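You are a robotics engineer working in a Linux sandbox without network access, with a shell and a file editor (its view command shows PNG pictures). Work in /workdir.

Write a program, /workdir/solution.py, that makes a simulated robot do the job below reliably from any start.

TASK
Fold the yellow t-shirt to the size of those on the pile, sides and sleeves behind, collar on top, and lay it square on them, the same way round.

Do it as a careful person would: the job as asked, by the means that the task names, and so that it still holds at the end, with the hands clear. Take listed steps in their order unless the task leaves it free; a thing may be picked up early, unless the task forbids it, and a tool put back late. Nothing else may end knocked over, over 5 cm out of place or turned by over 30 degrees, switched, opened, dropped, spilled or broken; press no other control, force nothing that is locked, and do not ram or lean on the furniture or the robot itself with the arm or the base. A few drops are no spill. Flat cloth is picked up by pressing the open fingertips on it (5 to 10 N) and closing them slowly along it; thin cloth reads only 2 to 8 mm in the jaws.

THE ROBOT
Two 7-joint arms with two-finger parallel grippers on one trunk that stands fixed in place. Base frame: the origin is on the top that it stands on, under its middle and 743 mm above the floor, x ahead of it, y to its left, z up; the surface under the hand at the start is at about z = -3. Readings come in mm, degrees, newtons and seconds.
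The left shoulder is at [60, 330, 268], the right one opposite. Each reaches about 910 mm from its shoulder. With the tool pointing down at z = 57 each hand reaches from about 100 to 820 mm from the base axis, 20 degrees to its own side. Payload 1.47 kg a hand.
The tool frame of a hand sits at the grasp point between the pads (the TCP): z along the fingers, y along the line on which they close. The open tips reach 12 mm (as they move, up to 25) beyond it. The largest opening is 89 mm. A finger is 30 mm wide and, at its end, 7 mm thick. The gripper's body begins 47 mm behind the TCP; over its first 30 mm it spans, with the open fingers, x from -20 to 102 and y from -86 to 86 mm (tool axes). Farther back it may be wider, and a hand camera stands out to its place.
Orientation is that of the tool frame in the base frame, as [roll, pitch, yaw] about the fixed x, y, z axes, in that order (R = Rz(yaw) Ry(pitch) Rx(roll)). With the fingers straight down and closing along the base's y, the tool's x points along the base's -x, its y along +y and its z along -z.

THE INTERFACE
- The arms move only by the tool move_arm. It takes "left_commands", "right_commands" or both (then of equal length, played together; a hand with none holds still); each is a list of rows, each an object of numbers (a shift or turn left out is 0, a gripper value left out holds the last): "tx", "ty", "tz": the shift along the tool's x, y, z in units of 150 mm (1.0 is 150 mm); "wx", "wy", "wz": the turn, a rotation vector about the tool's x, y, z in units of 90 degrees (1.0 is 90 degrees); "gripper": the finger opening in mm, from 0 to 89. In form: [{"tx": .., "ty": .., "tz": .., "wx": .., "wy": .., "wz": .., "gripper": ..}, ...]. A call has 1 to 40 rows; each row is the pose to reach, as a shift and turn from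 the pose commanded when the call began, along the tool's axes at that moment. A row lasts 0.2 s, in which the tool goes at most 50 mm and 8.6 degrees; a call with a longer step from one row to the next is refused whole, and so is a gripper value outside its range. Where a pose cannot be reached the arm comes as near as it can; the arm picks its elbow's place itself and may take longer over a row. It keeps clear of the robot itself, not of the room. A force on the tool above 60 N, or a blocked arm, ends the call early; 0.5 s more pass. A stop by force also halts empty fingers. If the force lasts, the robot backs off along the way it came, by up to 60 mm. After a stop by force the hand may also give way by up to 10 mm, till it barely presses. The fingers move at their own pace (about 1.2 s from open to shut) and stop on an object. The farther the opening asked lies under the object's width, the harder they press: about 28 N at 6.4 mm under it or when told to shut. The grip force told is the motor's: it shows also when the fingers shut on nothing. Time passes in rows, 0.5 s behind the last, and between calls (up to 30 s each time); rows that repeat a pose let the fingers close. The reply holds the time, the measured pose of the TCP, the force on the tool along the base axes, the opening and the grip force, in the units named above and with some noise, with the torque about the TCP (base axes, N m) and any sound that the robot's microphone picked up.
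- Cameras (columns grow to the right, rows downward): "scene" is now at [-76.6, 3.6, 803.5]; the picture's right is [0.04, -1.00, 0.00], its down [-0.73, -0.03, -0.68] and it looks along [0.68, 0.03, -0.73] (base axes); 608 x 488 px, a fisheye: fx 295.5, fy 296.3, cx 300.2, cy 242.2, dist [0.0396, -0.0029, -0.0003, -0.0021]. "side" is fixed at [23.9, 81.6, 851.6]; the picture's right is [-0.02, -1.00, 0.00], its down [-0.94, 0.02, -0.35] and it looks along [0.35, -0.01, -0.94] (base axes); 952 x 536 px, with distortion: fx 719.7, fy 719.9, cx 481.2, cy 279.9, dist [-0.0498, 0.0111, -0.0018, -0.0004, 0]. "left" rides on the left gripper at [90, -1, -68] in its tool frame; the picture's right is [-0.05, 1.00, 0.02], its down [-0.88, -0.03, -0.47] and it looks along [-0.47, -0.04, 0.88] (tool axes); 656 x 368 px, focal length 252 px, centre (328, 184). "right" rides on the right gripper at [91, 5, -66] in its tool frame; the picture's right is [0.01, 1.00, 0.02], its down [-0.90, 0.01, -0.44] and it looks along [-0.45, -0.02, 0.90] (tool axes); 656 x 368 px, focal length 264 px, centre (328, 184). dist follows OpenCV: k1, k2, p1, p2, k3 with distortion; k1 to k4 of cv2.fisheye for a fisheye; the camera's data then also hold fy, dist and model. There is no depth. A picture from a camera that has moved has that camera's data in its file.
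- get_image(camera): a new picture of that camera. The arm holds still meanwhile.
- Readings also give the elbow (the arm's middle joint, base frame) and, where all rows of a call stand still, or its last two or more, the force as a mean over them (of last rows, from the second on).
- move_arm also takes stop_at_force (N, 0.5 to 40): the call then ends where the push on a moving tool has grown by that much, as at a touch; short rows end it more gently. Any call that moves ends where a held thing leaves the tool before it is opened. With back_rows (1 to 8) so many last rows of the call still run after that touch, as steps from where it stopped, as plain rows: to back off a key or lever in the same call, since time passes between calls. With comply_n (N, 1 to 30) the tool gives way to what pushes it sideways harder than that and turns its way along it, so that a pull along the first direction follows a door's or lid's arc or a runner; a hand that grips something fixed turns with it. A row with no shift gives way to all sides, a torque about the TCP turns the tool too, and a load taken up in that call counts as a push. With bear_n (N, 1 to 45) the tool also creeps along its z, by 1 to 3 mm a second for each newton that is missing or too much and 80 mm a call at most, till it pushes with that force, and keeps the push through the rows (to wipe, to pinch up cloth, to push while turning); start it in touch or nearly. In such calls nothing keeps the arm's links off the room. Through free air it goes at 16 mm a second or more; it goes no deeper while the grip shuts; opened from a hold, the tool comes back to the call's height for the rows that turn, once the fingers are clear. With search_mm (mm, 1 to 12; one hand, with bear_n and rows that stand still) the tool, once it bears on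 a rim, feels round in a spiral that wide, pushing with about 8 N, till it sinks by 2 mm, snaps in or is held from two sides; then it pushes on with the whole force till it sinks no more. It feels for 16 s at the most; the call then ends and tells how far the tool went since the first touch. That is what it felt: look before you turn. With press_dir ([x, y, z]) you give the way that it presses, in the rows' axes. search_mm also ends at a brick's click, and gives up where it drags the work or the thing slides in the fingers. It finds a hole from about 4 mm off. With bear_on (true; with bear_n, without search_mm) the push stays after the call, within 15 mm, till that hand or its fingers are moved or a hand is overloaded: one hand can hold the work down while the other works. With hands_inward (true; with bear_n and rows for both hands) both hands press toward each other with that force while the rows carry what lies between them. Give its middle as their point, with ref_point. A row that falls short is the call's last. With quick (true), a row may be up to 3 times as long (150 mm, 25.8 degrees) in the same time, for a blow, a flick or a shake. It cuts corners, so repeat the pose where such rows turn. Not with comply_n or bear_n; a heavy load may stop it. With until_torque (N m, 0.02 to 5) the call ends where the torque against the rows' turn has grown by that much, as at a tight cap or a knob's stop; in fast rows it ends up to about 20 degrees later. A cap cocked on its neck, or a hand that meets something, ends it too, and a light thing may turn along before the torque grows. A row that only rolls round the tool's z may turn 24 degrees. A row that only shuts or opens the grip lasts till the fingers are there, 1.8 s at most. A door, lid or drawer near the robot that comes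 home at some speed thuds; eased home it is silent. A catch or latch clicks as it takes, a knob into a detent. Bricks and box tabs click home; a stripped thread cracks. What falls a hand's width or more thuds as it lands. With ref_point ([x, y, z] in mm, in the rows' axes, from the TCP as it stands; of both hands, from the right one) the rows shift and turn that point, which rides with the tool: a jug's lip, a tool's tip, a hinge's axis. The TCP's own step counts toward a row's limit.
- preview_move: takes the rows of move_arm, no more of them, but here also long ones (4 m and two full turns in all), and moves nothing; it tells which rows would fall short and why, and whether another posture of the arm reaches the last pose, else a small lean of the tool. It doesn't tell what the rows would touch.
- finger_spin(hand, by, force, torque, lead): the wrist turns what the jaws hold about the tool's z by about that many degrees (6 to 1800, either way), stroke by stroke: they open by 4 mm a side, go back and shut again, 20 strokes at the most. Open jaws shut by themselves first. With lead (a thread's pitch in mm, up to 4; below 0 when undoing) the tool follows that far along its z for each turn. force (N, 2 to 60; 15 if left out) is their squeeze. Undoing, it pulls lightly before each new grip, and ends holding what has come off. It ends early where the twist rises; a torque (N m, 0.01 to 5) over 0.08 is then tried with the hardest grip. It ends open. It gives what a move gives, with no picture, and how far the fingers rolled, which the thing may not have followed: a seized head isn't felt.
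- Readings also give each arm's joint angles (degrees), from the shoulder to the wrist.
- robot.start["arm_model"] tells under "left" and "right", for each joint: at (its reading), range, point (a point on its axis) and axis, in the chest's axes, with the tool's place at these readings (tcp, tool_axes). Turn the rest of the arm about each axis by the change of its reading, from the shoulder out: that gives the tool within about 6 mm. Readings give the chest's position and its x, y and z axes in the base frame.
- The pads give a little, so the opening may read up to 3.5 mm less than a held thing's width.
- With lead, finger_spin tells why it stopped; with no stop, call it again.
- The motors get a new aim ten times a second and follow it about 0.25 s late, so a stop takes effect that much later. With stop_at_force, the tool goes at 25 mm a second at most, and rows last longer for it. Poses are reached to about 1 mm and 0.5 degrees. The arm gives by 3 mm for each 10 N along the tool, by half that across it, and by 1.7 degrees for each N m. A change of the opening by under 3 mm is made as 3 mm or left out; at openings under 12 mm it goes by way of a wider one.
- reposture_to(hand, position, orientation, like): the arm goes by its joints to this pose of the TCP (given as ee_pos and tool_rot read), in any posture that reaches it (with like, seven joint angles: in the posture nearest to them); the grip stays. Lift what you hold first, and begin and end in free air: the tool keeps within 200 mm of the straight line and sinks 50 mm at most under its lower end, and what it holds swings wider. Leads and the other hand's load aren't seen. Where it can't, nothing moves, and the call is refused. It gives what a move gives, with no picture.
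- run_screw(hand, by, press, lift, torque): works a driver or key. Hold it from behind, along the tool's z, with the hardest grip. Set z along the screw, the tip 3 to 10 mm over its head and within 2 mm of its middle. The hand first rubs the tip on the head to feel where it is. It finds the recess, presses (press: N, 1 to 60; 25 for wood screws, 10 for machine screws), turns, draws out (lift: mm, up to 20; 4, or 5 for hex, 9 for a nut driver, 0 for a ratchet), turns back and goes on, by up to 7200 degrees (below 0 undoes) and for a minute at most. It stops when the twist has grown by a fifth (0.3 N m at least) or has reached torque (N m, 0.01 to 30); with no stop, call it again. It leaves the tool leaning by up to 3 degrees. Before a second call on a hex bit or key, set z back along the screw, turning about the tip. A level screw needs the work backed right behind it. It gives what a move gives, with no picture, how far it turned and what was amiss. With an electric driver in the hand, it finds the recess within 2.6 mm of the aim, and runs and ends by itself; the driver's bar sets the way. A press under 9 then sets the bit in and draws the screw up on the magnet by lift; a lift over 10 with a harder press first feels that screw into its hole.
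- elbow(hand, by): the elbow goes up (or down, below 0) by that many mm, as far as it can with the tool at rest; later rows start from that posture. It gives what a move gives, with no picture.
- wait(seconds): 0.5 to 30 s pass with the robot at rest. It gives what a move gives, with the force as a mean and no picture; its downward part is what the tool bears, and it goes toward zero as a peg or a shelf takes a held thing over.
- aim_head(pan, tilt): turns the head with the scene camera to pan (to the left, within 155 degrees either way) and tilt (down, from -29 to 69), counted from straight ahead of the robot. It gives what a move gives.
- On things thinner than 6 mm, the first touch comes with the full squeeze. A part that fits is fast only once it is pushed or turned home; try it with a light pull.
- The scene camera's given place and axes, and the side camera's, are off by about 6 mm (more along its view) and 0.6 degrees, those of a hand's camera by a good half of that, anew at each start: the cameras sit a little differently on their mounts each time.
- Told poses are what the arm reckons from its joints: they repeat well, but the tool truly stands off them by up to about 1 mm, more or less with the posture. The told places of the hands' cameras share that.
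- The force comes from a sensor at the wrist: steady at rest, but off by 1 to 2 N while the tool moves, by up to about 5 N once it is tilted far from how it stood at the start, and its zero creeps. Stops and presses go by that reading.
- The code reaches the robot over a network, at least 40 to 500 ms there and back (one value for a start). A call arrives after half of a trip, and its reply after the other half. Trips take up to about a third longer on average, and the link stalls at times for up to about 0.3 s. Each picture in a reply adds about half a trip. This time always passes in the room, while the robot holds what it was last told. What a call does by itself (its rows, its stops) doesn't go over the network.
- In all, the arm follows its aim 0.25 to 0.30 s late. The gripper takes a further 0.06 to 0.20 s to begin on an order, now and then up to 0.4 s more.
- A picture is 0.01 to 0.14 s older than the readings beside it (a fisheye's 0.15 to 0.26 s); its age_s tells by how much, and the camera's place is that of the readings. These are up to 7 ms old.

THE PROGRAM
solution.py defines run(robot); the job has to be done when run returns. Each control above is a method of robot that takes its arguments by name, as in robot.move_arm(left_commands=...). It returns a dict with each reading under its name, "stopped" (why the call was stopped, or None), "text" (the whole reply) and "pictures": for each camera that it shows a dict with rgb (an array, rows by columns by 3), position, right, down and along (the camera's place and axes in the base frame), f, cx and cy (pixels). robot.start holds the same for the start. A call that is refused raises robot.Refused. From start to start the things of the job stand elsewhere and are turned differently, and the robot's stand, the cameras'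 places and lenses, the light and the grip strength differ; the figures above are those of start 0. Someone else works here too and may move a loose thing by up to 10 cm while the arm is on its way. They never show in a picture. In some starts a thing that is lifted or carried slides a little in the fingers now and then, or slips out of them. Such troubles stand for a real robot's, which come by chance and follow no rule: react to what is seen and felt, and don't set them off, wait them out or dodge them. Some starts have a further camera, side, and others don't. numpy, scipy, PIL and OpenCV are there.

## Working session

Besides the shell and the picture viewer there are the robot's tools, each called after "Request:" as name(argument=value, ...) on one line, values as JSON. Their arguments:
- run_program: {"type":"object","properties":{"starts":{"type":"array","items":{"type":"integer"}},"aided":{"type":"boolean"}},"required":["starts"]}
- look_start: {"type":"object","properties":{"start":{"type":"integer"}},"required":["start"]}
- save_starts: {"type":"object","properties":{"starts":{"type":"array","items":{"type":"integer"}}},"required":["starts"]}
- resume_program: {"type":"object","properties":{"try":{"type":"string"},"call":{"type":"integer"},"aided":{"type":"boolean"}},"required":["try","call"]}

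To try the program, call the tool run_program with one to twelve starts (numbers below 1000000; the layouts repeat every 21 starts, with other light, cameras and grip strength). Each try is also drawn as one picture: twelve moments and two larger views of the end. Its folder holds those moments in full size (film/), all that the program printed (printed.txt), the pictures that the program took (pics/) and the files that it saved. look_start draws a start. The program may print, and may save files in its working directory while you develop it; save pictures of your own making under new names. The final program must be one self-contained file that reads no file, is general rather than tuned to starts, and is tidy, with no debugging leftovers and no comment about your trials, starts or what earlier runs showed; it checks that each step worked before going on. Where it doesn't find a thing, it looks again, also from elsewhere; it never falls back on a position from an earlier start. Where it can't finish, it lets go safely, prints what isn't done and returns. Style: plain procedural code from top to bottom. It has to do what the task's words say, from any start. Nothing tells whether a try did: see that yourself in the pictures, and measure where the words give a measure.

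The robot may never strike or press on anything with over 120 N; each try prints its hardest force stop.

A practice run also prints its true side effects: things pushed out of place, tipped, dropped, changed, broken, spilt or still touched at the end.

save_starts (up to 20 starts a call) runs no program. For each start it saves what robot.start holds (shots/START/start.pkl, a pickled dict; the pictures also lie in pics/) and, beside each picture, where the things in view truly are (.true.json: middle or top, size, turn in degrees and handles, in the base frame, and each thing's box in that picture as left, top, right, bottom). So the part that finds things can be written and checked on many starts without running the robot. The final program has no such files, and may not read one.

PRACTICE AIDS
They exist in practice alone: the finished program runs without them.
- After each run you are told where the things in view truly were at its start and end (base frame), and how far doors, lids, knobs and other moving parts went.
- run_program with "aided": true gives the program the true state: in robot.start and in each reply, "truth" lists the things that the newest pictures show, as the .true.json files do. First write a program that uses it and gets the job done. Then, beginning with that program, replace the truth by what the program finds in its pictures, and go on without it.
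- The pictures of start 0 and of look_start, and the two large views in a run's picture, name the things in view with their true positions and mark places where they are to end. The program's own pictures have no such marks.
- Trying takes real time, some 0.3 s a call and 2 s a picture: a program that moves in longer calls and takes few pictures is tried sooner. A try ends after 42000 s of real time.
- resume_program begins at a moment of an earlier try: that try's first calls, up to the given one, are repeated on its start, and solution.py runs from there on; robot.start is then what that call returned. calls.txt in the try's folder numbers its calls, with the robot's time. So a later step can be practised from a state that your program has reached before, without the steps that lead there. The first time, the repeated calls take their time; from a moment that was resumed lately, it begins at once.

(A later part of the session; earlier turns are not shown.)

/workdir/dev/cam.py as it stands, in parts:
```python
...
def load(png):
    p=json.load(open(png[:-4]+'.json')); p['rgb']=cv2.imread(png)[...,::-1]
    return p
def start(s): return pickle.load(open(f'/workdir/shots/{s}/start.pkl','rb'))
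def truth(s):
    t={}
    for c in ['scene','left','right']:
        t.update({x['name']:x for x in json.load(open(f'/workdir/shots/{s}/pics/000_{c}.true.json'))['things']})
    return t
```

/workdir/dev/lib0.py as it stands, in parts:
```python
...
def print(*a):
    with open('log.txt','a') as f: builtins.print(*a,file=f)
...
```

```bash
cd /workdir; cat dev/e3.py; echo ------; cat dev/e4.py; echo ------; cat dev/cam.py; echo -----; cat dev/view.py; echo ----; cat dev/mont.py
```

```text
def run(robot):
    try: run2(robot)
    except Exception as e: builtins.print(repr(e))
def run2(robot):
    note(robot.start); sync()
    sid=IDS[tuple(robot.start['left_ee_pos'])]
    L,tilt,along,B,t2,f0={5:(28,0,30,35,30,84),6:(28,0,22,45,0,84),11:(30,15,30,45,30,80),19:(25,0,30,35,0,80),12:(32,0,30,55,20,88),4:(30,15,22,25,20,84)}[sid]
    o,u,v=true_frame(robot.start); brief(robot.start); z0=o[2]
    robot.aim_head(pan=0,tilt=62); snap(robot,'scene')
    home(robot); snap(robot,'left','right','scene')
    th=np.clip(ang(v),-3,3); v2=U(th); u2=np.cross(v2,Z)
    mid=o+u*225; mid[0]=440; mid[1]=max(mid[1],-25); o2=mid-u2*225
    side_fold(robot,o,u,v,1,L,tilt,f0,102,(o2,u2,v2),along)
    park(robot); r=robot.wait(seconds=.5)
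    c=np.array(shirt(r)['own_corners']); c[:,2]=z0
    u=U(ang(c[3]-c[0])+np.degrees(np.arctan2(252-166.5,345.5))); v=np.cross(Z,u); o=c[0]+v*166.5
    if type(robot).__name__=='Fake': o,u,v=o2,u2,v2
    print('frame',o,ang(v),'planned',o2,th)
    o=side_fold(robot,o,u,v,-1,L,tilt,f0,102,None,along)
    park(robot)
    W=B+12
    go(robot,{'left':(P((430,420),280),down(20)),'right':(P((440,50),200),down(0))})
    pinch(robot,{'right':o+u*(B-W/2)},{'right':v},W,top=12,inward={'right':u})
    r=snap(robot,'right','scene'); brief(r)
    neck=np.array(shirt(r)['neck']); end=(neck-o)@u-12-B
    c=(B+end)/2; rad=(end-B)/2
    path=[]
    for t in np.linspace(0,np.pi,25)[1:]:
        k=np.radians(t2)*np.clip((t-np.radians(70))/np.radians(100),0,1)
        path.append(at_tip(o+u*(c-rad*np.cos(t))+Z*(5+rad*np.sin(t)*.92+26*t/np.pi),frame(v,-Z*np.cos(k)-u*np.sin(k))))
    play(robot,{'right':path[:12]},'arc'); snap(robot,'left','right')
    play(robot,{'right':path[12:]},'arc'); snap(robot,'right')
    h='right'
    play(robot,{h:[(S[h][0]+Z*4+u*d,S[h][1],50) for d in (0,6,12,18,24)]+[(S[h][0]+Z*(4+d)+u*(24+min(d,20)),S[h][1],50) for d in (5,10,20,40,70)]},'open')
    snap(robot,'right')
    park(robot)
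------
def run2(robot):
    note(robot.start); sync(); h='left'
    z0=-2; pile=thing(robot.start,'red'); pc=P(pile['centre'],pile['foot_top_z'][1]); pl=U(pile['yaw']); f=U(pile['yaw']-90)
    v=U(-3); u=np.cross(v,Z); e=np.array([436,-17,z0])
    go(robot,{'right':(P((400,-200),250),down(0))})
    edge_pinch(robot,h,e,u,v,40,6)
    p=tip_of(h)
    path(robot,h,[at_tip(p+Z*50+u*10,frame(v,lean(u,10))),at_tip(p+Z*130+u*50,frame(v,lean(u,10))),at_tip(p+Z*190+u*110,frame(v,-Z)),at_tip(p+Z*260+u*110,frame(v,-Z))],v=18); brief(snap(robot,h,'scene'))
    go(robot,{h:at_tip(pc+Z*250,frame(pl,lean(-f,20))),'right':(P((280,60),170),frame(Z,U(85)+Z*.3))},v=25); brief(snap(robot,h,'right','scene'))
    for k in (30,45,60):
        for back in (100,120,140,160):
            print(k,back,robot.preview_move(left_commands=[row(h,*q) for q in line(S[h],at_tip(pc-f*back+Z*215,frame(pl,lean(-f,k))),6)+[at_tip(pc-f*back+Z*170,frame(pl,lean(-f,k)))]])['text'][:170])
    R=frame(pl,lean(-f,45))
    path(robot,h,[at_tip(pc-f*110+Z*230,R)],v=15); brief(snap(robot,h,'right'))
    path(robot,h,[at_tip(pc-f*110+Z*180,R),at_tip(pc-f*60+Z*160,R)],v=15); brief(snap(robot,h,'right'))
    path(robot,h,[at_tip(pc+f*10+Z*110,R),at_tip(pc+f*55+Z*55,R),at_tip(pc+f*78+Z*15,R)],v=12); brief(snap(robot,h,'right'))
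    play(robot,{h:[(S[h][0]+Z*min(d,12)+f*d,S[h][1],45) for d in (4,8,12,20,30,40)]+[(S[h][0]+Z*(12+d)+f*(40+min(d,20)),S[h][1],45) for d in (5,10,20,40,70)]},'open')
    snap(robot,h,'right')
    go(robot,{'right':LOOK['right']})
    park(robot)
------
import numpy as np, cv2, json, pickle
def project(pic, P):
    P=np.asarray(P,float)
    d=P-np.asarray(pic['position'],float)
    x=d@np.asarray(pic['right']); y=d@np.asarray(pic['down']); z=d@np.asarray(pic['along'])
    f=pic['f']; fy=pic.get('fy',f); k=pic.get('dist')
    if pic.get('model')=='fisheye':
        r=np.hypot(x,y)+1e-9; t=np.arctan2(r,z)
        s=t*(1+k[0]*t**2+k[1]*t**4+k[2]*t**6+k[3]*t**8)/r
        a,b=x*s,y*s; ok=t<1.25
    else:
        ok=z>10; z=np.maximum(z,10); a,b=x/z,y/z
        if k is not None:
            r2=a*a+b*b; ok&=r2<1.5; s=1+k[0]*r2+k[1]*r2**2+k[4]*r2**3
            a,b=a*s+2*k[2]*a*b+k[3]*(r2+2*a*a), b*s+k[2]*(r2+2*b*b)+2*k[3]*a*b
    return np.where(ok,f*a+pic['cx'],-1e4), np.where(ok,fy*b+pic['cy'],-1e4)
def top(pic,z,xr=(-100,700),yr=(-700,700),s=1.0):
    xs=np.arange(xr[1],xr[0],-1/s); ys=np.arange(yr[1],yr[0],-1/s)
    Y,X=np.meshgrid(ys,xs)
    u,v=project(pic,np.dstack([X,Y,np.full_like(X,z)]))
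    return cv2.remap(np.ascontiguousarray(pic['rgb'][...,::-1]),u.astype('f4'),v.astype('f4'),cv2.INTER_CUBIC)
def grid(im,xr=(-100,700),yr=(-700,700),s=1.0,step=100):
    im=im.copy(); o=im.copy()
    for x in range(int(np.ceil(xr[0]/step))*step,xr[1]+1,step):
        r=int((xr[1]-x)*s); cv2.line(o,(0,r),(im.shape[1],r),(255,255,255),1)
    for y in range(int(np.ceil(yr[0]/step))*step,yr[1]+1,step):
        c=int((yr[1]-y)*s); cv2.line(o,(c,0),(c,im.shape[0]),(255,255,255),1)
    im=cv2.addWeighted(im,.75,o,.25,0)
    for x in range(int(np.ceil(xr[0]/step))*step,xr[1]+1,step): cv2.putText(im,str(x),(2,int((xr[1]-x)*s)-2),0,.4,(255,255,255),1)
    for y in range(int(np.ceil(yr[0]/step))*step,yr[1]+1,step): cv2.putText(im,str(y),(int((yr[1]-y)*s)+2,12),0,.4,(255,255,255),1)
    return im
def load(png):
    p=json.load(open(png[:-4]+'.json')); p['rgb']=cv2.imread(png)[...,::-1]
    return p
def start(s): return pickle.load(open(f'/workdir/shots/{s}/start.pkl','rb'))
def truth(s):
    t={}
    for c in ['scene','left','right']:
        t.update({x['name']:x for x in json.load(open(f'/workdir/shots/{s}/pics/000_{c}.true.json'))['things']})
    return t
-----
import sys,glob,cv2,numpy as np
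sys.path.insert(0,'/workdir/dev')
from cam import *; from mont import montage
# usage: view.py cols width run1 [run2..] ; env CAMS, PICK
import os
cols,w=int(sys.argv[1]),int(sys.argv[2]); ims=[];lab=[]
cams=os.environ.get('CAMS','left,right,side').split(',')
box=eval(os.environ.get('BOX','(20,560),(-330,560)'))
for r in sys.argv[3:]:
    fs=[f for f in sorted(glob.glob(f'/workdir/runs/{r}/pics/*.png')) if not os.path.basename(f).startswith('000') and f.split('_')[-1][:-4] in cams]
    if 'PICK' in os.environ:
        p=eval('np.s_['+os.environ['PICK']+']'); fs=fs[p] if isinstance(p,slice) else [fs[i] for i in np.atleast_1d(p) if i<len(fs)]
    for f in fs:
        p=load(f)
        if f.endswith(('side.png','scene.png')) and not os.environ.get('RAW'):
            s=w/(box[1][1]-box[1][0]); im=grid(top(p,float(os.environ.get('ZZ',0)),*box,s),*box,s)
        else: im=p['rgb'][...,::-1]
        ims.append(im); lab.append(r.replace('_start','/')+' '+os.path.basename(f)[:-4])
cv2.imwrite('/workdir/dev/m1.png',montage(ims,cols,w,lab))
----
import sys,cv2,numpy as np
def montage(ims,cols,w=None,labels=None):
    out=[]
    for i,im in enumerate(ims):
        if w: im=cv2.resize(im,(w,int(im.shape[0]*w/im.shape[1])),interpolation=cv2.INTER_AREA)
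        im=im.copy()
        if labels: cv2.putText(im,str(labels[i]),(5,20),0,0.6,(255,255,255),2)
        out.append(im)
    h=max(i.shape[0] for i in out); w=max(i.shape[1] for i in out)
    rows=(len(out)+cols-1)//cols
    M=np.zeros((rows*h,cols*w,3),np.uint8)
    for i,im in enumerate(out):
        M[i//cols*h:i//cols*h+im.shape[0],i%cols*w:i%cols*w+im.shape[1]]=im
    return M
if __name__=='__main__':
    o,cols,w=sys.argv[1],int(sys.argv[2]),int(sys.argv[3]); fs=sys.argv[4:]
    cv2.imwrite(o,montage([cv2.imread(f) for f in fs],cols,w,[f.replace('/pics','').replace('.png','')[-28:] for f in fs]))
```

```bash
cd /workdir; cat dev/kin.py; echo -----; cat dev/fake.py; ls runs/006_start6 runs/006_start6/pics | head -150; cat shots/6/pics/*scene.true.json | head -120
```

```text
import numpy as np, cv2
from scipy.spatial.transform import Rotation as Rot
from cam import start
M=start(0)['arm_model']
def fk(h,q):
    m=M[h]; R=np.eye(3); t=np.array([0,0,268.]); pts=[]; ax=[]
    for p,a,at,qi in zip(m['point'],m['axis'],m['at'],q):
        p=np.array(p); pts.append(R@p+t); ax.append(R@a)
        Q=cv2.Rodrigues(np.radians(qi-at)*np.array(a))[0]
        t=t+R@(p-Q@p); R=R@Q
    return R@np.array(m['tcp'])+t, R@np.array(m['tool_axes']).T, np.array(pts), np.array(ax)
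def ik(h,q,p,R,w=np.ones(7),it=30):
    q=np.array(q,float); rg=np.array(M[h]['range']); R=R.as_matrix()
    for i in range(it):
        t,Q,pts,ax=fk(h,q)
        e=np.r_[(p-t)/1000,cv2.Rodrigues(R@Q.T)[0].ravel()*.3]
        if np.abs(e).max()<2e-4: break
        J=np.vstack([np.cross(ax,t-pts).T/1000,ax.T*.3])*w
        d=w*(J.T@np.linalg.solve(J@J.T+1e-4*np.eye(6),e)); d*=min(1,.3/np.abs(d).max())
        q=np.clip(q+np.degrees(d),rg[:,0],rg[:,1])
    return q,np.linalg.norm(e)*1000,pts
-----
"""kinematic stand-in for the robot: min-norm IK, no cloth"""
import numpy as np, runpy, sys, os, copy
from kin import *; from cam import truth
class Fake:
    class Refused(Exception): pass
    def __init__(s,n):
        s.start=start(n); s.tr=list(truth(n).values()); s.start['truth']=s.tr
        s.q={h:np.array(s.start[h+'_joint angles']) for h in('left','right')}
        s.c={h:(np.array(s.start[h+'_ee_pos']),Rot.from_euler('xyz',s.start[h+'_tool_rot'],degrees=True)) for h in s.q}
        s.z=truth(n)['yellow t-shirt']['centre'][2]+24
    def rep(s,text=''):
        r=dict(s.start); r['text']=text
        for h,q in s.q.items():
            t,Q,pts,_=fk(h,q); r[h+'_ee_pos']=t; r[h+'_tool_rot']=Rot.from_matrix(Q).as_euler('xyz',degrees=True); r[h+'_joint angles']=q; r[h+'_elbow']=pts[3]; r[h+'_grip_width']=4
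        return r
    def move_arm(s,**kw):
        text=''
        for h in s.q:
            p0,R0=s.c[h]; mx=1e9; err=0
            for w in kw.get(h+'_commands',[]):
                p=p0+R0.apply([150*w[k] for k in('tx','ty','tz')]); R=R0*Rot.from_rotvec([90*w[k] for k in('wx','wy','wz')],degrees=True)
                if np.linalg.norm(p-s.c[h][0])>50.5 or (R.inv()*s.c[h][1]).magnitude()>np.radians(8.65): text+='STEP TOO LONG\n'
                if kw.get('bear_n'): p[2]=s.z
                s.q[h],e,pts=ik(h,s.q[h],p,R); s.c[h]=(p,R); mx=min(mx,pts[3][0],pts[2][0]); err=max(err,e)
            if mx<-40 or err>2: text+='%s min elbow x %d err %.0f\n'%(h,mx,err)
        return s.rep(text.strip() or 'time_s')
    def reposture_to(s,hand,position,orientation,like=None):
        s.c[hand]=(np.array(position),Rot.from_euler('xyz',orientation,degrees=True)); s.q[hand],e,_=ik(hand,like,*s.c[hand]); return s.rep('time_s')
    def __getattr__(s,k): return lambda **kw: s.rep('time_s')
if __name__=='__main__':
    if os.path.exists('log.txt'): os.remove('log.txt')
    runpy.run_path(sys.argv[2] if len(sys.argv)>2 else '../solution.py')['run'](Fake(int(sys.argv[1])))
runs/006_start6:
calls.txt
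film
film.png
log.txt
pics
printed.txt
solution.py

runs/006_start6/pics:
000_left.json
000_left.png
000_right.json
000_right.png
000_scene.json
000_scene.png
000_side.json
000_side.png
002_scene.json
002_scene.png
006_left.json
006_left.png
007_right.json
007_right.png
008_scene.json
008_scene.png
010_left.json
010_left.png
011_right.json
011_right.png
016_left.json
016_left.png
017_right.json
017_right.png
023_left.json
023_left.png
024_right.json
024_right.png
028_left.json
028_left.png
030_right.json
030_right.png
031_side.json
031_side.png
032_scene.json
032_scene.png
035_left.json
035_left.png
036_right.json
036_right.png
041_left.json
041_left.png
042_right.json
042_right.png
046_left.json
046_left.png
047_right.json
047_right.png
052_left.json
052_left.png
053_right.json
053_right.png
054_side.json
054_side.png
055_scene.json
055_scene.png
058_right.json
058_right.png
064_right.json
064_right.png
065_scene.json
065_scene.png
067_left.json
067_left.png
068_right.json
068_right.png
071_right.json
071_right.png
073_right.json
073_right.png
078_left.json
078_left.png
079_right.json
079_right.png
080_side.json
080_side.png
081_scene.json
081_scene.png
{"time_s": 0.0, "things": [{"name": "yellow t-shirt", "centre": [289.0, -36.0, 0.0], "corners": [[465.0, 188.0, 0.0], [133.0, 202.0, 0.0], [32.0, -140.0, 1.0], [536.0, -161.0, 1.0]], "top_z": 6.0, "own_corners": [[133.0, 202.0, 0.0], [465.0, 188.0, 0.0], [536.0, -161.0, 1.0], [32.0, -140.0, 1.0]], "lies_open": 1.0, "neck": [281.0, -239.0, 0.0], "box": [299, 173, 458, 346]}, {"name": "folded red t-shirt", "centre": [289.0, 369.0, 29.0], "size": [189.0, 229.0, 21.0], "yaw": 83.0, "tilt": 0, "foot_top_z": [19.0, 39.0], "box": [243, 150, 320, 218]}, {"name": "folded grey t-shirt", "centre": [279.0, 372.0, 8.0], "size": [189.0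, 229.0, 21.0], "yaw": 81.0, "tilt": 0, "foot_top_z": [-4.0, 20.0], "box": [252, 178, 320, 223]}, {"name": "shallow box", "centre": [324.0, -490.0, 28.0], "size": [220.0, 290.0, 60.0], "yaw": 98.0, "tilt": 0, "foot_top_z": [-2.0, 58.0], "box": [475, 249, 550, 371]}]}
```

View /workdir/runs/008_start6/film.png

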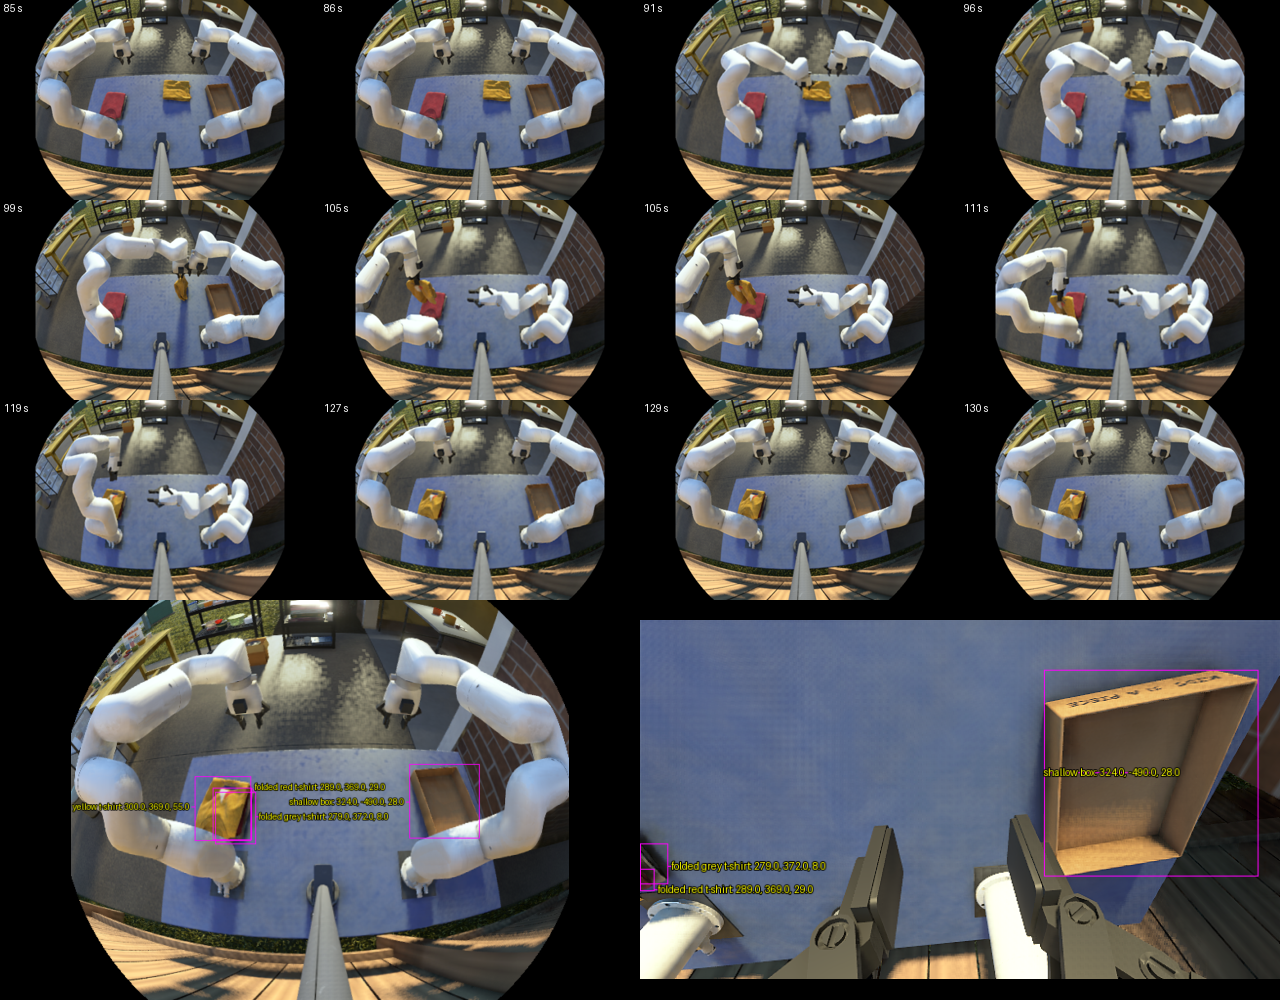

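View /workdir/runs/006_start6/film.png

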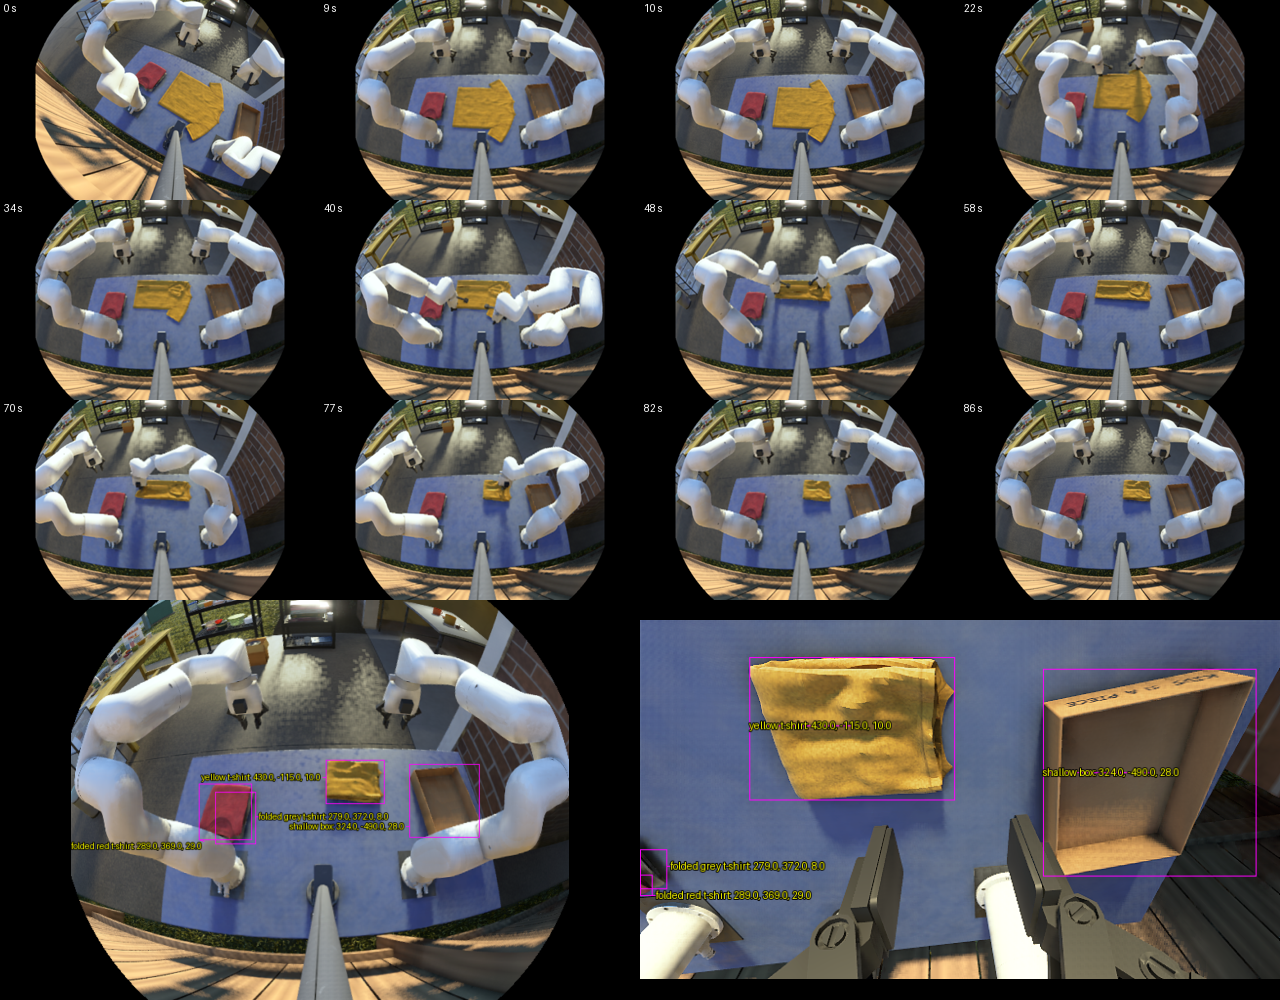

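```bash
cd /workdir; ls runs/008_start6/pics/*.png; cat runs/008_start6/log.txt | cut -c1-220; CAMS=left,right,side RAW=1 python3 dev/view.py 4 480 008_start6
```

```text
runs/008_start6/pics/084_scene.png
runs/008_start6/pics/087_left.png
runs/008_start6/pics/091_left.png
runs/008_start6/pics/094_left.png
runs/008_start6/pics/096_left.png
runs/008_start6/pics/097_scene.png
runs/008_start6/pics/100_left.png
runs/008_start6/pics/101_right.png
runs/008_start6/pics/102_scene.png
runs/008_start6/pics/116_left.png
runs/008_start6/pics/117_right.png
runs/008_start6/pics/120_left.png
runs/008_start6/pics/121_right.png
runs/008_start6/pics/123_left.png
runs/008_start6/pics/124_right.png
runs/008_start6/pics/127_left.png
runs/008_start6/pics/128_right.png
runs/008_start6/pics/134_left.png
runs/008_start6/pics/135_right.png
runs/008_start6/pics/136_side.png
runs/008_start6/pics/137_scene.png
 t=85.6(0)  l 470 230 289.9 F0 -0 0.0 w35.6 | r 470 -229 289.8 F-0 0 0.2 w49.7
   J [12, -11, 2, 118, 0, 72, 14] [56, 329, 566] [12, -11, 2, 118, 0, 72, 14] [56, -329, 566]
go t=86.7(1)  l 470 230 289.8 F0 -0 -0.1 w35.6 | r 399 -200 250.4 F-0 -0 0.4 w49.7
   J [12, -11, 2, 118, 0, 72, 14] [56, 329, 566] [15, -22, 5, 135, 2, 67, 19] [0, -341, 559]
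go t=89.2(2)  l 435 -29 92.7 F0 0 0.2 w51.6 | r 399 -200 250.6 F-0 -0 0.0 w49.7
   J [27, 18, 16, 120, 1, 38, 38] [176, 255, 532] [15, -22, 5, 135, 2, 67, 18] [1, -341, 560]
go t=90.8(7)  l 434 -29 33.6 F0 0 0.5 w51.6 | r 399 -200 250.6 F-0 -0 0.1 w49.7
   J [28, 25, 14, 122, -1, 30, 39] [204, 238, 512] [15, -22, 5, 135, 2, 67, 18] [1, -341, 560]
bear t=92.7(26)  l 435 -32 24.5 F-1 0 6.3 w52.1 | r 399 -200 250.6 F-0 -0 0.1 w49.7
   J [29, 26, 14, 121, -1, 28, 39] [209, 235, 507] [15, -22, 5, 134, 2, 67, 18] [1, -341, 560]
   torque [-0.09, 0.06, -0.02]
shut t=96.1(72)  l 435 -56 29.9 F1 2 6.6 w8.1 | r 399 -200 250.6 F-0 -0 0.1 w49.7
   J [31, 28, 14, 117, -2, 30, 42] [210, 224, 502] [15, -22, 5, 134, 2, 67, 18] [1, -341, 560]
path t=99.2(117)  l 433 -127 176.2 F4 6 -2.8 w7.6 | r 399 -203 252.3 F-4 -6 3.0 w49.7
   J [35, 23, 17, 97, -2, 56, 48] [185, 225, 517] [15, -22, 5, 135, 3, 66, 18] [-2, -342, 559]
      ['left hand out of reach, approached as far as the arm can: row 11 (row 11: the arm would meet the other arm; short by 18.0 mm and 2.0 degrees)']
   shirt [432.0, -146.0, 85.0] [[405, -194, 2], [445, -199, 2], [386, -131, 45], [477, -150, 59]] [424.0, -197.0, 0.0] top 180.0
go t=104.7(178)  l 293 362 318.6 F0 0 -0.3 w6.5 | r 278 59 171.2 F-0 -0 0.3 w49.7
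   J [7, -31, -8, 129, -7, 102, 84] [-47, 350, 545] [136, -92, -120, 164, -38, -37, -79] [301, -502, 234]
   shirt [284.0, 367.0, 222.0] [[298, 356, 117], [297, 385, 122], [261, 334, 182], [280, 410, 200]] [287.0, 376.0, 111.0] top 322.0
30 100 every row is in reach
30 120 every row is in reach
30 140 every row is in reach
30 160 every row is in reach
45 100 every row is in reach
45 120 every row is in reach
45 140 every row is in reach
45 160 every row is in reach
60 100 every row is in reach
60 120 every row is in reach
60 140 every row is in reach
60 160 every row is in reach
path t=108.8(222)  l 193 375 292.5 F0 -0 0.4 w6.5 | r 278 59 172.2 F-0 0 0.3 w49.7
   J [5, -30, -7, 137, -10, 117, 83] [-41, 345, 548] [136, -91, -120, 164, -38, -37, -79] [301, -502, 235]
   shirt [172.0, 383.0, 200.0] [[180, 381, 96], [167, 397, 102], [148, 349, 161], [163, 427, 180]] [162.0, 395.0, 92.0] top 300.0
path t=111.5(253)  l 244 369 222.6 F0 0 0.1 w6.5 | r 278 59 172.2 F0 -0 0.3 w49.7
   J [5, -16, -7, 138, -8, 103, 84] [28, 339, 564] [136, -91, -120, 164, -38, -37, -79] [301, -502, 235]
   shirt [211.0, 378.0, 134.0] [[185, 377, 41], [189, 396, 43], [183, 342, 97], [203, 422, 114]] [171.0, 398.0, 40.0] top 230.0
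path t=116.1(320)  l 383 354 79.0 F0 0 0.2 w6.5 | r 278 59 172.2 F0 -0 0.2 w49.7
   J [5, 22, -6, 118, -4, 84, 84] [219, 321, 519] [136, -91, -120, 164, -38, -37, -79] [301, -502, 235]
   shirt [298.0, 369.0, 57.0] [[199, 366, 45], [215, 404, 53], [251, 329, 69], [285, 421, 60]] [190.0, 394.0, 41.0] top 101.0
open t=119.3(344)  l 441 346 162.2 F-0 0 0.2 w45.1 | r 278 59 172.2 F-0 -0 0.2 w49.7
   J [6, 24, -6, 99, -4, 101, 83] [228, 318, 513] [136, -91, -120, 164, -38, -37, -79] [301, -502, 235]
go t=123.5(347)  l 441 346 161.8 F0 0 0.2 w45.1 | r 470 -231 290.2 F0 -0 0.0 w49.7
   J [6, 25, -6, 99, -4, 101, 83] [229, 318, 513] [26, -11, -11, 118, -2, 73, 15] [59, -342, 565]
go t=126.5(349)  l 466 224 297.4 F-0 0 -0.2 w45.1 | r 469 -230 290.2 F0 -0 0.0 w49.7
   J [13, -12, 2, 118, 0, 73, 15] [51, 330, 566] [26, -11, -11, 118, -2, 72, 15] [58, -342, 565]
home t=127.4(350)  l 470 230 289.5 F0 0 -0.1 w45.1 | r 469 -230 290.2 F0 -0 0.0 w49.7
   J [12, -11, 1, 118, 0, 73, 14] [56, 329, 566] [26, -11, -11, 118, -2, 72, 15] [58, -342, 565]
home t=128.5(350)  l 469 230 289.9 F0 0 0.0 w45.1 | r 469 -230 290.2 F0 -0 0.1 w49.7
   J [12, -11, 2, 118, 0, 73, 14] [56, 329, 566] [14, -11, 0, 118, 0, 72, 13] [56, -331, 566]
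   shirt [300.0, 369.0, 55.0] [[198, 366, 44], [215, 405, 51], [249, 328, 69], [284, 422, 59]] [189.0, 393.0, 41.0] top 86.0
```

View /workdir/dev/m1.png

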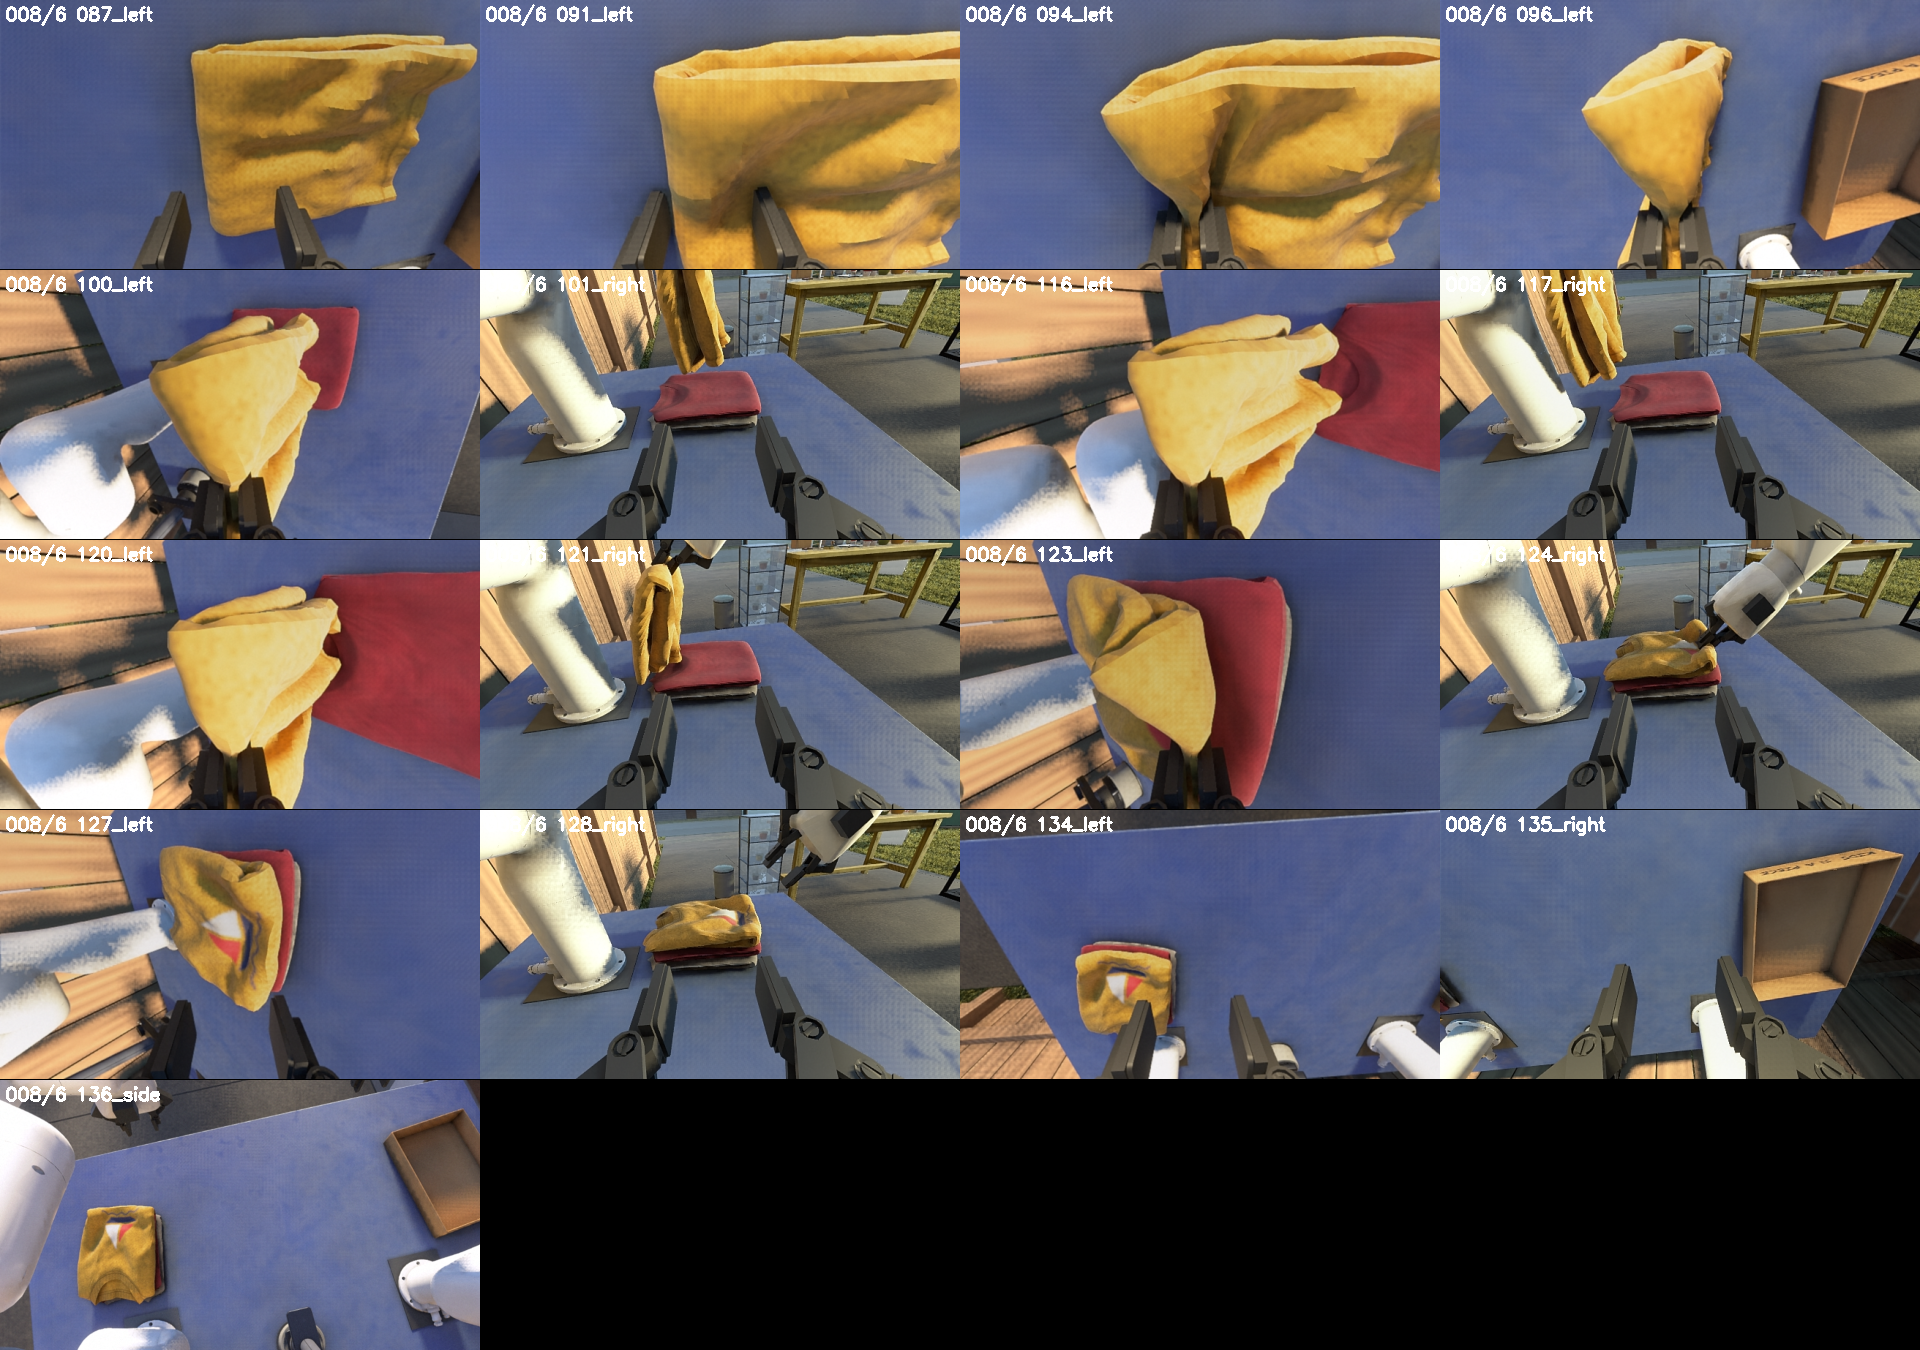

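```bash
cd /workdir/dev; grep shirt ../runs/006_start6/log.txt | cut -c1-200; python3 -c "
from cam import *
for s in range(40):
    t=truth(s); y=t['yellow t-shirt']; c=np.array(y['own_corners']); v=c[1]-c[0]
    r=t.get('folded red t-shirt',{}); b=t.get('shallow box',{})
    print(s,'hem',((c[0]+c[1])/2)[:2].round(), 'w %.0f'%np.linalg.norm(v),'sl %.0f'%np.linalg.norm(c[2]-c[3]),'hd %.0f'%np.degrees(np.arctan2(v[1],v[0])),'| pile',r.get('centre'),r.get('yaw'),r.get('size'),'| box',b.get('centre'),b.get('yaw'))
"; python3 -c "
import pickle
r=pickle.load(open('/workdir/shots/6/start.pkl','rb'))
for c,p in r['pictures'].items(): print(c,{k:v for k,v in p.items() if k!='rgb'})
print(r['arm_model']['left']['range'])"
```

```text
   shirt [289.0, -36.0, 0.0] [[133, 202, 0], [465, 188, 0], [536, -161, 1], [32, -140, 1]] [281.0, -239.0, 0.0] top 6.0
   shirt [292.0, -35.0, 0.0] [[137, 204, 0], [441, 189, 0], [519, -162, 4], [36, -139, 0]] [285.0, -237.0, 0.0] top 13.0
   shirt [402.0, -27.0, 2.0] [[278, 211, 0], [459, 196, 16], [379, -145, 11], [176, -131, 0]] [424.0, -229.0, 0.0] top 19.0
   shirt [402.0, -27.0, 2.0] [[278, 211, 0], [459, 196, 16], [379, -145, 11], [176, -131, 0]] [424.0, -229.0, 0.0] top 19.0
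   shirt [402.0, -27.0, 2.0] [[308, 210, 0], [459, 196, 16], [377, -144, 11], [196, -131, 3]] [422.0, -229.0, 0.0] top 19.0
   shirt [434.0, -28.0, 4.0] [[425, 199, 8], [459, 196, 16], [378, -145, 4], [474, -143, 10]] [423.0, -226.0, 0.0] top 23.0
   shirt [434.0, -28.0, 4.0] [[425, 199, 8], [459, 196, 16], [378, -145, 4], [474, -143, 10]] [423.0, -226.0, 0.0] top 23.0
   shirt [434.0, -27.0, 5.0] [[425, 164, 16], [456, 161, 20], [378, -143, 4], [473, -142, 10]] [422.0, -225.0, 0.0] top 30.0
   shirt [430.0, -115.0, 10.0] [[403, -223, 4], [445, -225, 5], [378, -143, 3], [473, -142, 8]] [422.0, -225.0, 0.0] top 34.0
0 hem [246. 247.] w 332 sl 504 hd 7 | pile [411.0, 396.0, 28.0] 103.0 [189.0, 229.0, 21.0] | box [323.0, -403.0, 27.0] 136.0
1 hem [307. 176.] w 333 sl 505 hd -3 | pile [400.0, 322.0, 23.0] 91.0 [189.0, 229.0, 21.0] | box [294.0, -457.0, 22.0] 39.0
2 hem [192. 175.] w 333 sl 504 hd 19 | pile [276.0, 415.0, 26.0] 90.0 [189.0, 229.0, 21.0] | box None None
3 hem [237. 241.] w 333 sl 504 hd 10 | pile [306.0, 454.0, 29.0] 129.0 [189.0, 229.0, 21.0] | box [339.0, -472.0, 28.0] 90.0
4 hem [268. 172.] w 333 sl 505 hd 3 | pile [289.0, 400.0, 23.0] 86.0 [189.0, 229.0, 21.0] | box [322.0, -472.0, 22.0] 45.0
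5 hem [259. 168.] w 333 sl 504 hd 4 | pile [292.0, 389.0, 24.0] 116.0 [189.0, 229.0, 21.0] | box [321.0, -473.0, 23.0] 50.0
6 hem [299. 195.] w 332 sl 504 hd -2 | pile [289.0, 369.0, 29.0] 83.0 [189.0, 229.0, 21.0] | box [324.0, -490.0, 28.0] 98.0
7 hem [312. 212.] w 333 sl 505 hd 3 | pile [267.0, 391.0, 30.0] 100.0 [189.0, 229.0, 21.0] | box [351.0, -418.0, 29.0] 71.0
8 hem [275. 208.] w 333 sl 504 hd 10 | pile [354.0, 407.0, 29.0] 101.0 [189.0, 229.0, 21.0] | box [291.0, -496.0, 28.0] 99.0
9 hem [312. 264.] w 333 sl 504 hd 1 | pile [417.0, 418.0, 31.0] 98.0 [189.0, 229.0, 21.0] | box [343.0, -441.0, 29.0] 106.0
10 hem [298. 179.] w 333 sl 505 hd -3 | pile [283.0, 357.0, 24.0] 105.0 [189.0, 229.0, 21.0] | box [297.0, -446.0, 23.0] 62.0
11 hem [278. 182.] w 333 sl 505 hd 4 | pile [364.0, 346.0, 27.0] 110.0 [189.0, 229.0, 21.0] | box [273.0, -520.0, 26.0] 101.0
12 hem [264. 204.] w 333 sl 505 hd 8 | pile [353.0, 407.0, 25.0] 90.0 [189.0, 229.0, 21.0] | box [287.0, -521.0, 23.0] 81.0
13 hem [300. 175.] w 333 sl 504 hd 2 | pile [302.0, 391.0, 24.0] 96.0 [189.0, 229.0, 21.0] | box [287.0, -497.0, 23.0] 106.0
14 hem [266. 205.] w 333 sl 505 hd 3 | pile [385.0, 376.0, 24.0] 87.0 [189.0, 229.0, 21.0] | box [309.0, -480.0, 23.0] 75.0
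15 hem [225. 180.] w 333 sl 505 hd 17 | pile [310.0, 405.0, 28.0] 101.0 [189.0, 229.0, 21.0] | box [351.0, -393.0, 27.0] 81.0
16 hem [296. 154.] w 333 sl 504 hd 0 | pile [303.0, 389.0, 28.0] 120.0 [189.0, 229.0, 21.0] | box [293.0, -497.0, 27.0] 74.0
17 hem [336. 162.] w 333 sl 505 hd -2 | pile [366.0, 409.0, 25.0] 125.0 [189.0, 229.0, 21.0] | box [361.0, -454.0, 24.0] 120.0
18 hem [332. 162.] w 333 sl 505 hd -8 | pile [436.0, 327.0, 25.0] 64.0 [189.0, 229.0, 21.0] | box [222.0, -563.0, 24.0] 85.0
19 hem [249. 162.] w 333 sl 504 hd 8 | pile [416.0, 399.0, 28.0] 115.0 [189.0, 229.0, 21.0] | box [330.0, -453.0, 27.0] 41.0
20 hem [274. 231.] w 333 sl 505 hd 1 | pile [304.0, 371.0, 29.0] 63.0 [189.0, 229.0, 21.0] | box [304.0, -511.0, 28.0] 85.0
21 hem [246. 247.] w 332 sl 504 hd 7 | pile [411.0, 396.0, 28.0] 103.0 [189.0, 229.0, 21.0] | box [323.0, -403.0, 27.0] 136.0
22 hem [307. 176.] w 333 sl 505 hd -3 | pile [400.0, 322.0, 23.0] 91.0 [189.0, 229.0, 21.0] | box [294.0, -457.0, 22.0] 39.0
23 hem [192. 175.] w 333 sl 504 hd 19 | pile [276.0, 415.0, 26.0] 90.0 [189.0, 229.0, 21.0] | box [323.0, -478.0, 25.0] 99.0
24 hem [237. 241.] w 333 sl 504 hd 10 | pile [306.0, 454.0, 29.0] 129.0 [189.0, 229.0, 21.0] | box [339.0, -472.0, 28.0] 90.0
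25 hem [268. 172.] w 333 sl 505 hd 3 | pile [289.0, 400.0, 23.0] 86.0 [189.0, 229.0, 21.0] | box [322.0, -472.0, 22.0] 45.0
26 hem [259. 168.] w 333 sl 504 hd 4 | pile [292.0, 389.0, 24.0] 116.0 [189.0, 229.0, 21.0] | box [321.0, -473.0, 23.0] 50.0
27 hem [299. 195.] w 332 sl 504 hd -2 | pile [289.0, 369.0, 29.0] 83.0 [189.0, 229.0, 21.0] | box [324.0, -490.0, 28.0] 98.0
28 hem [312. 212.] w 333 sl 505 hd 3 | pile [267.0, 391.0, 30.0] 100.0 [189.0, 229.0, 21.0] | box [351.0, -418.0, 29.0] 71.0
29 hem [275. 208.] w 333 sl 504 hd 10 | pile [354.0, 407.0, 29.0] 101.0 [189.0, 229.0, 21.0] | box None None
30 hem [312. 264.] w 333 sl 504 hd 1 | pile [417.0, 418.0, 31.0] 98.0 [189.0, 229.0, 21.0] | box None None
31 hem [298. 179.] w 333 sl 505 hd -3 | pile [283.0, 357.0, 24.0] 105.0 [189.0, 229.0, 21.0] | box [297.0, -446.0, 23.0] 62.0
32 hem [278. 182.] w 333 sl 505 hd 4 | pile [364.0, 346.0, 27.0] 110.0 [189.0, 229.0, 21.0] | box [273.0, -520.0, 26.0] 101.0
33 hem [264. 204.] w 333 sl 505 hd 8 | pile [353.0, 407.0, 25.0] 90.0 [189.0, 229.0, 21.0] | box [287.0, -521.0, 23.0] 81.0
34 hem [300. 175.] w 333 sl 504 hd 2 | pile [302.0, 391.0, 24.0] 96.0 [189.0, 229.0, 21.0] | box [287.0, -497.0, 23.0] 106.0
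35 hem [266. 205.] w 333 sl 505 hd 3 | pile [385.0, 376.0, 24.0] 87.0 [189.0, 229.0, 21.0] | box [309.0, -480.0, 23.0] 75.0
36 hem [225. 180.] w 333 sl 505 hd 17 | pile [310.0, 405.0, 28.0] 101.0 [189.0, 229.0, 21.0] | box [351.0, -393.0, 27.0] 81.0
37 hem [296. 154.] w 333 sl 504 hd 0 | pile [303.0, 389.0, 28.0] 120.0 [189.0, 229.0, 21.0] | box [293.0, -497.0, 27.0] 74.0
38 hem [336. 162.] w 333 sl 505 hd -2 | pile [366.0, 409.0, 25.0] 125.0 [189.0, 229.0, 21.0] | box [361.0, -454.0, 24.0] 120.0
39 hem [332. 162.] w 333 sl 505 hd -8 | pile [436.0, 327.0, 25.0] 64.0 [189.0, 229.0, 21.0] | box [222.0, -563.0, 24.0] 85.0
scene {'position': array([-110. ,   29.6,  776.7]), 'right': array([ 0.5093, -0.8606,  0.    ]), 'down': array([-0.8021, -0.4747, -0.3624]), 'along': array([ 0.3118,  0.1846, -0.932 ]), 'f': 291.4, 'cx': 307.0, 'cy': 249.2, 'fy': 292.2, 'dist': array([ 0.0022, -0.014 ,  0.0012, -0.002 ]), 'model': 'fisheye', 'age_s': 0.162}
right {'position': array([ 264.9, -167.9,  396.1]), 'right': array([0.0373, 0.9969, 0.0691]), 'down': array([ 0.817 , -0.0702,  0.5723]), 'along': array([ 0.5754,  0.0352, -0.8171]), 'f': 276.2, 'cx': 328.0, 'cy': 184.0, 'age_s': 0.029}
left {'position': array([340.7, 176.1, 369.9]), 'right': array([0.0311, 0.9989, 0.0362]), 'down': array([ 0.8961, -0.0439,  0.4417]), 'along': array([ 0.4427,  0.0187, -0.8965]), 'f': 255.2, 'cx': 328.0, 'cy': 184.0, 'age_s': 0.045}
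side {'position': array([ 72.3, 116.1, 862.7]), 'right': array([-0.2203, -0.9754,  0.    ]), 'down': array([-0.9308,  0.2102, -0.2991]), 'along': array([ 0.2917, -0.0659, -0.9542]), 'f': 698.5, 'cx': 485.0, 'cy': 262.6, 'fy': 697.2, 'dist': array([-0.0265,  0.0034,  0.001 ,  0.0015,  0.    ]), 'model': 'radial', 'age_s': 0.127}
[[-175.0, 175.0], [-116.0, 118.0], [-175.0, 175.0], [-3.0, 181.0], [-175.0, 175.0], [-95.0, 178.0], [-175.0, 175.0]]
```

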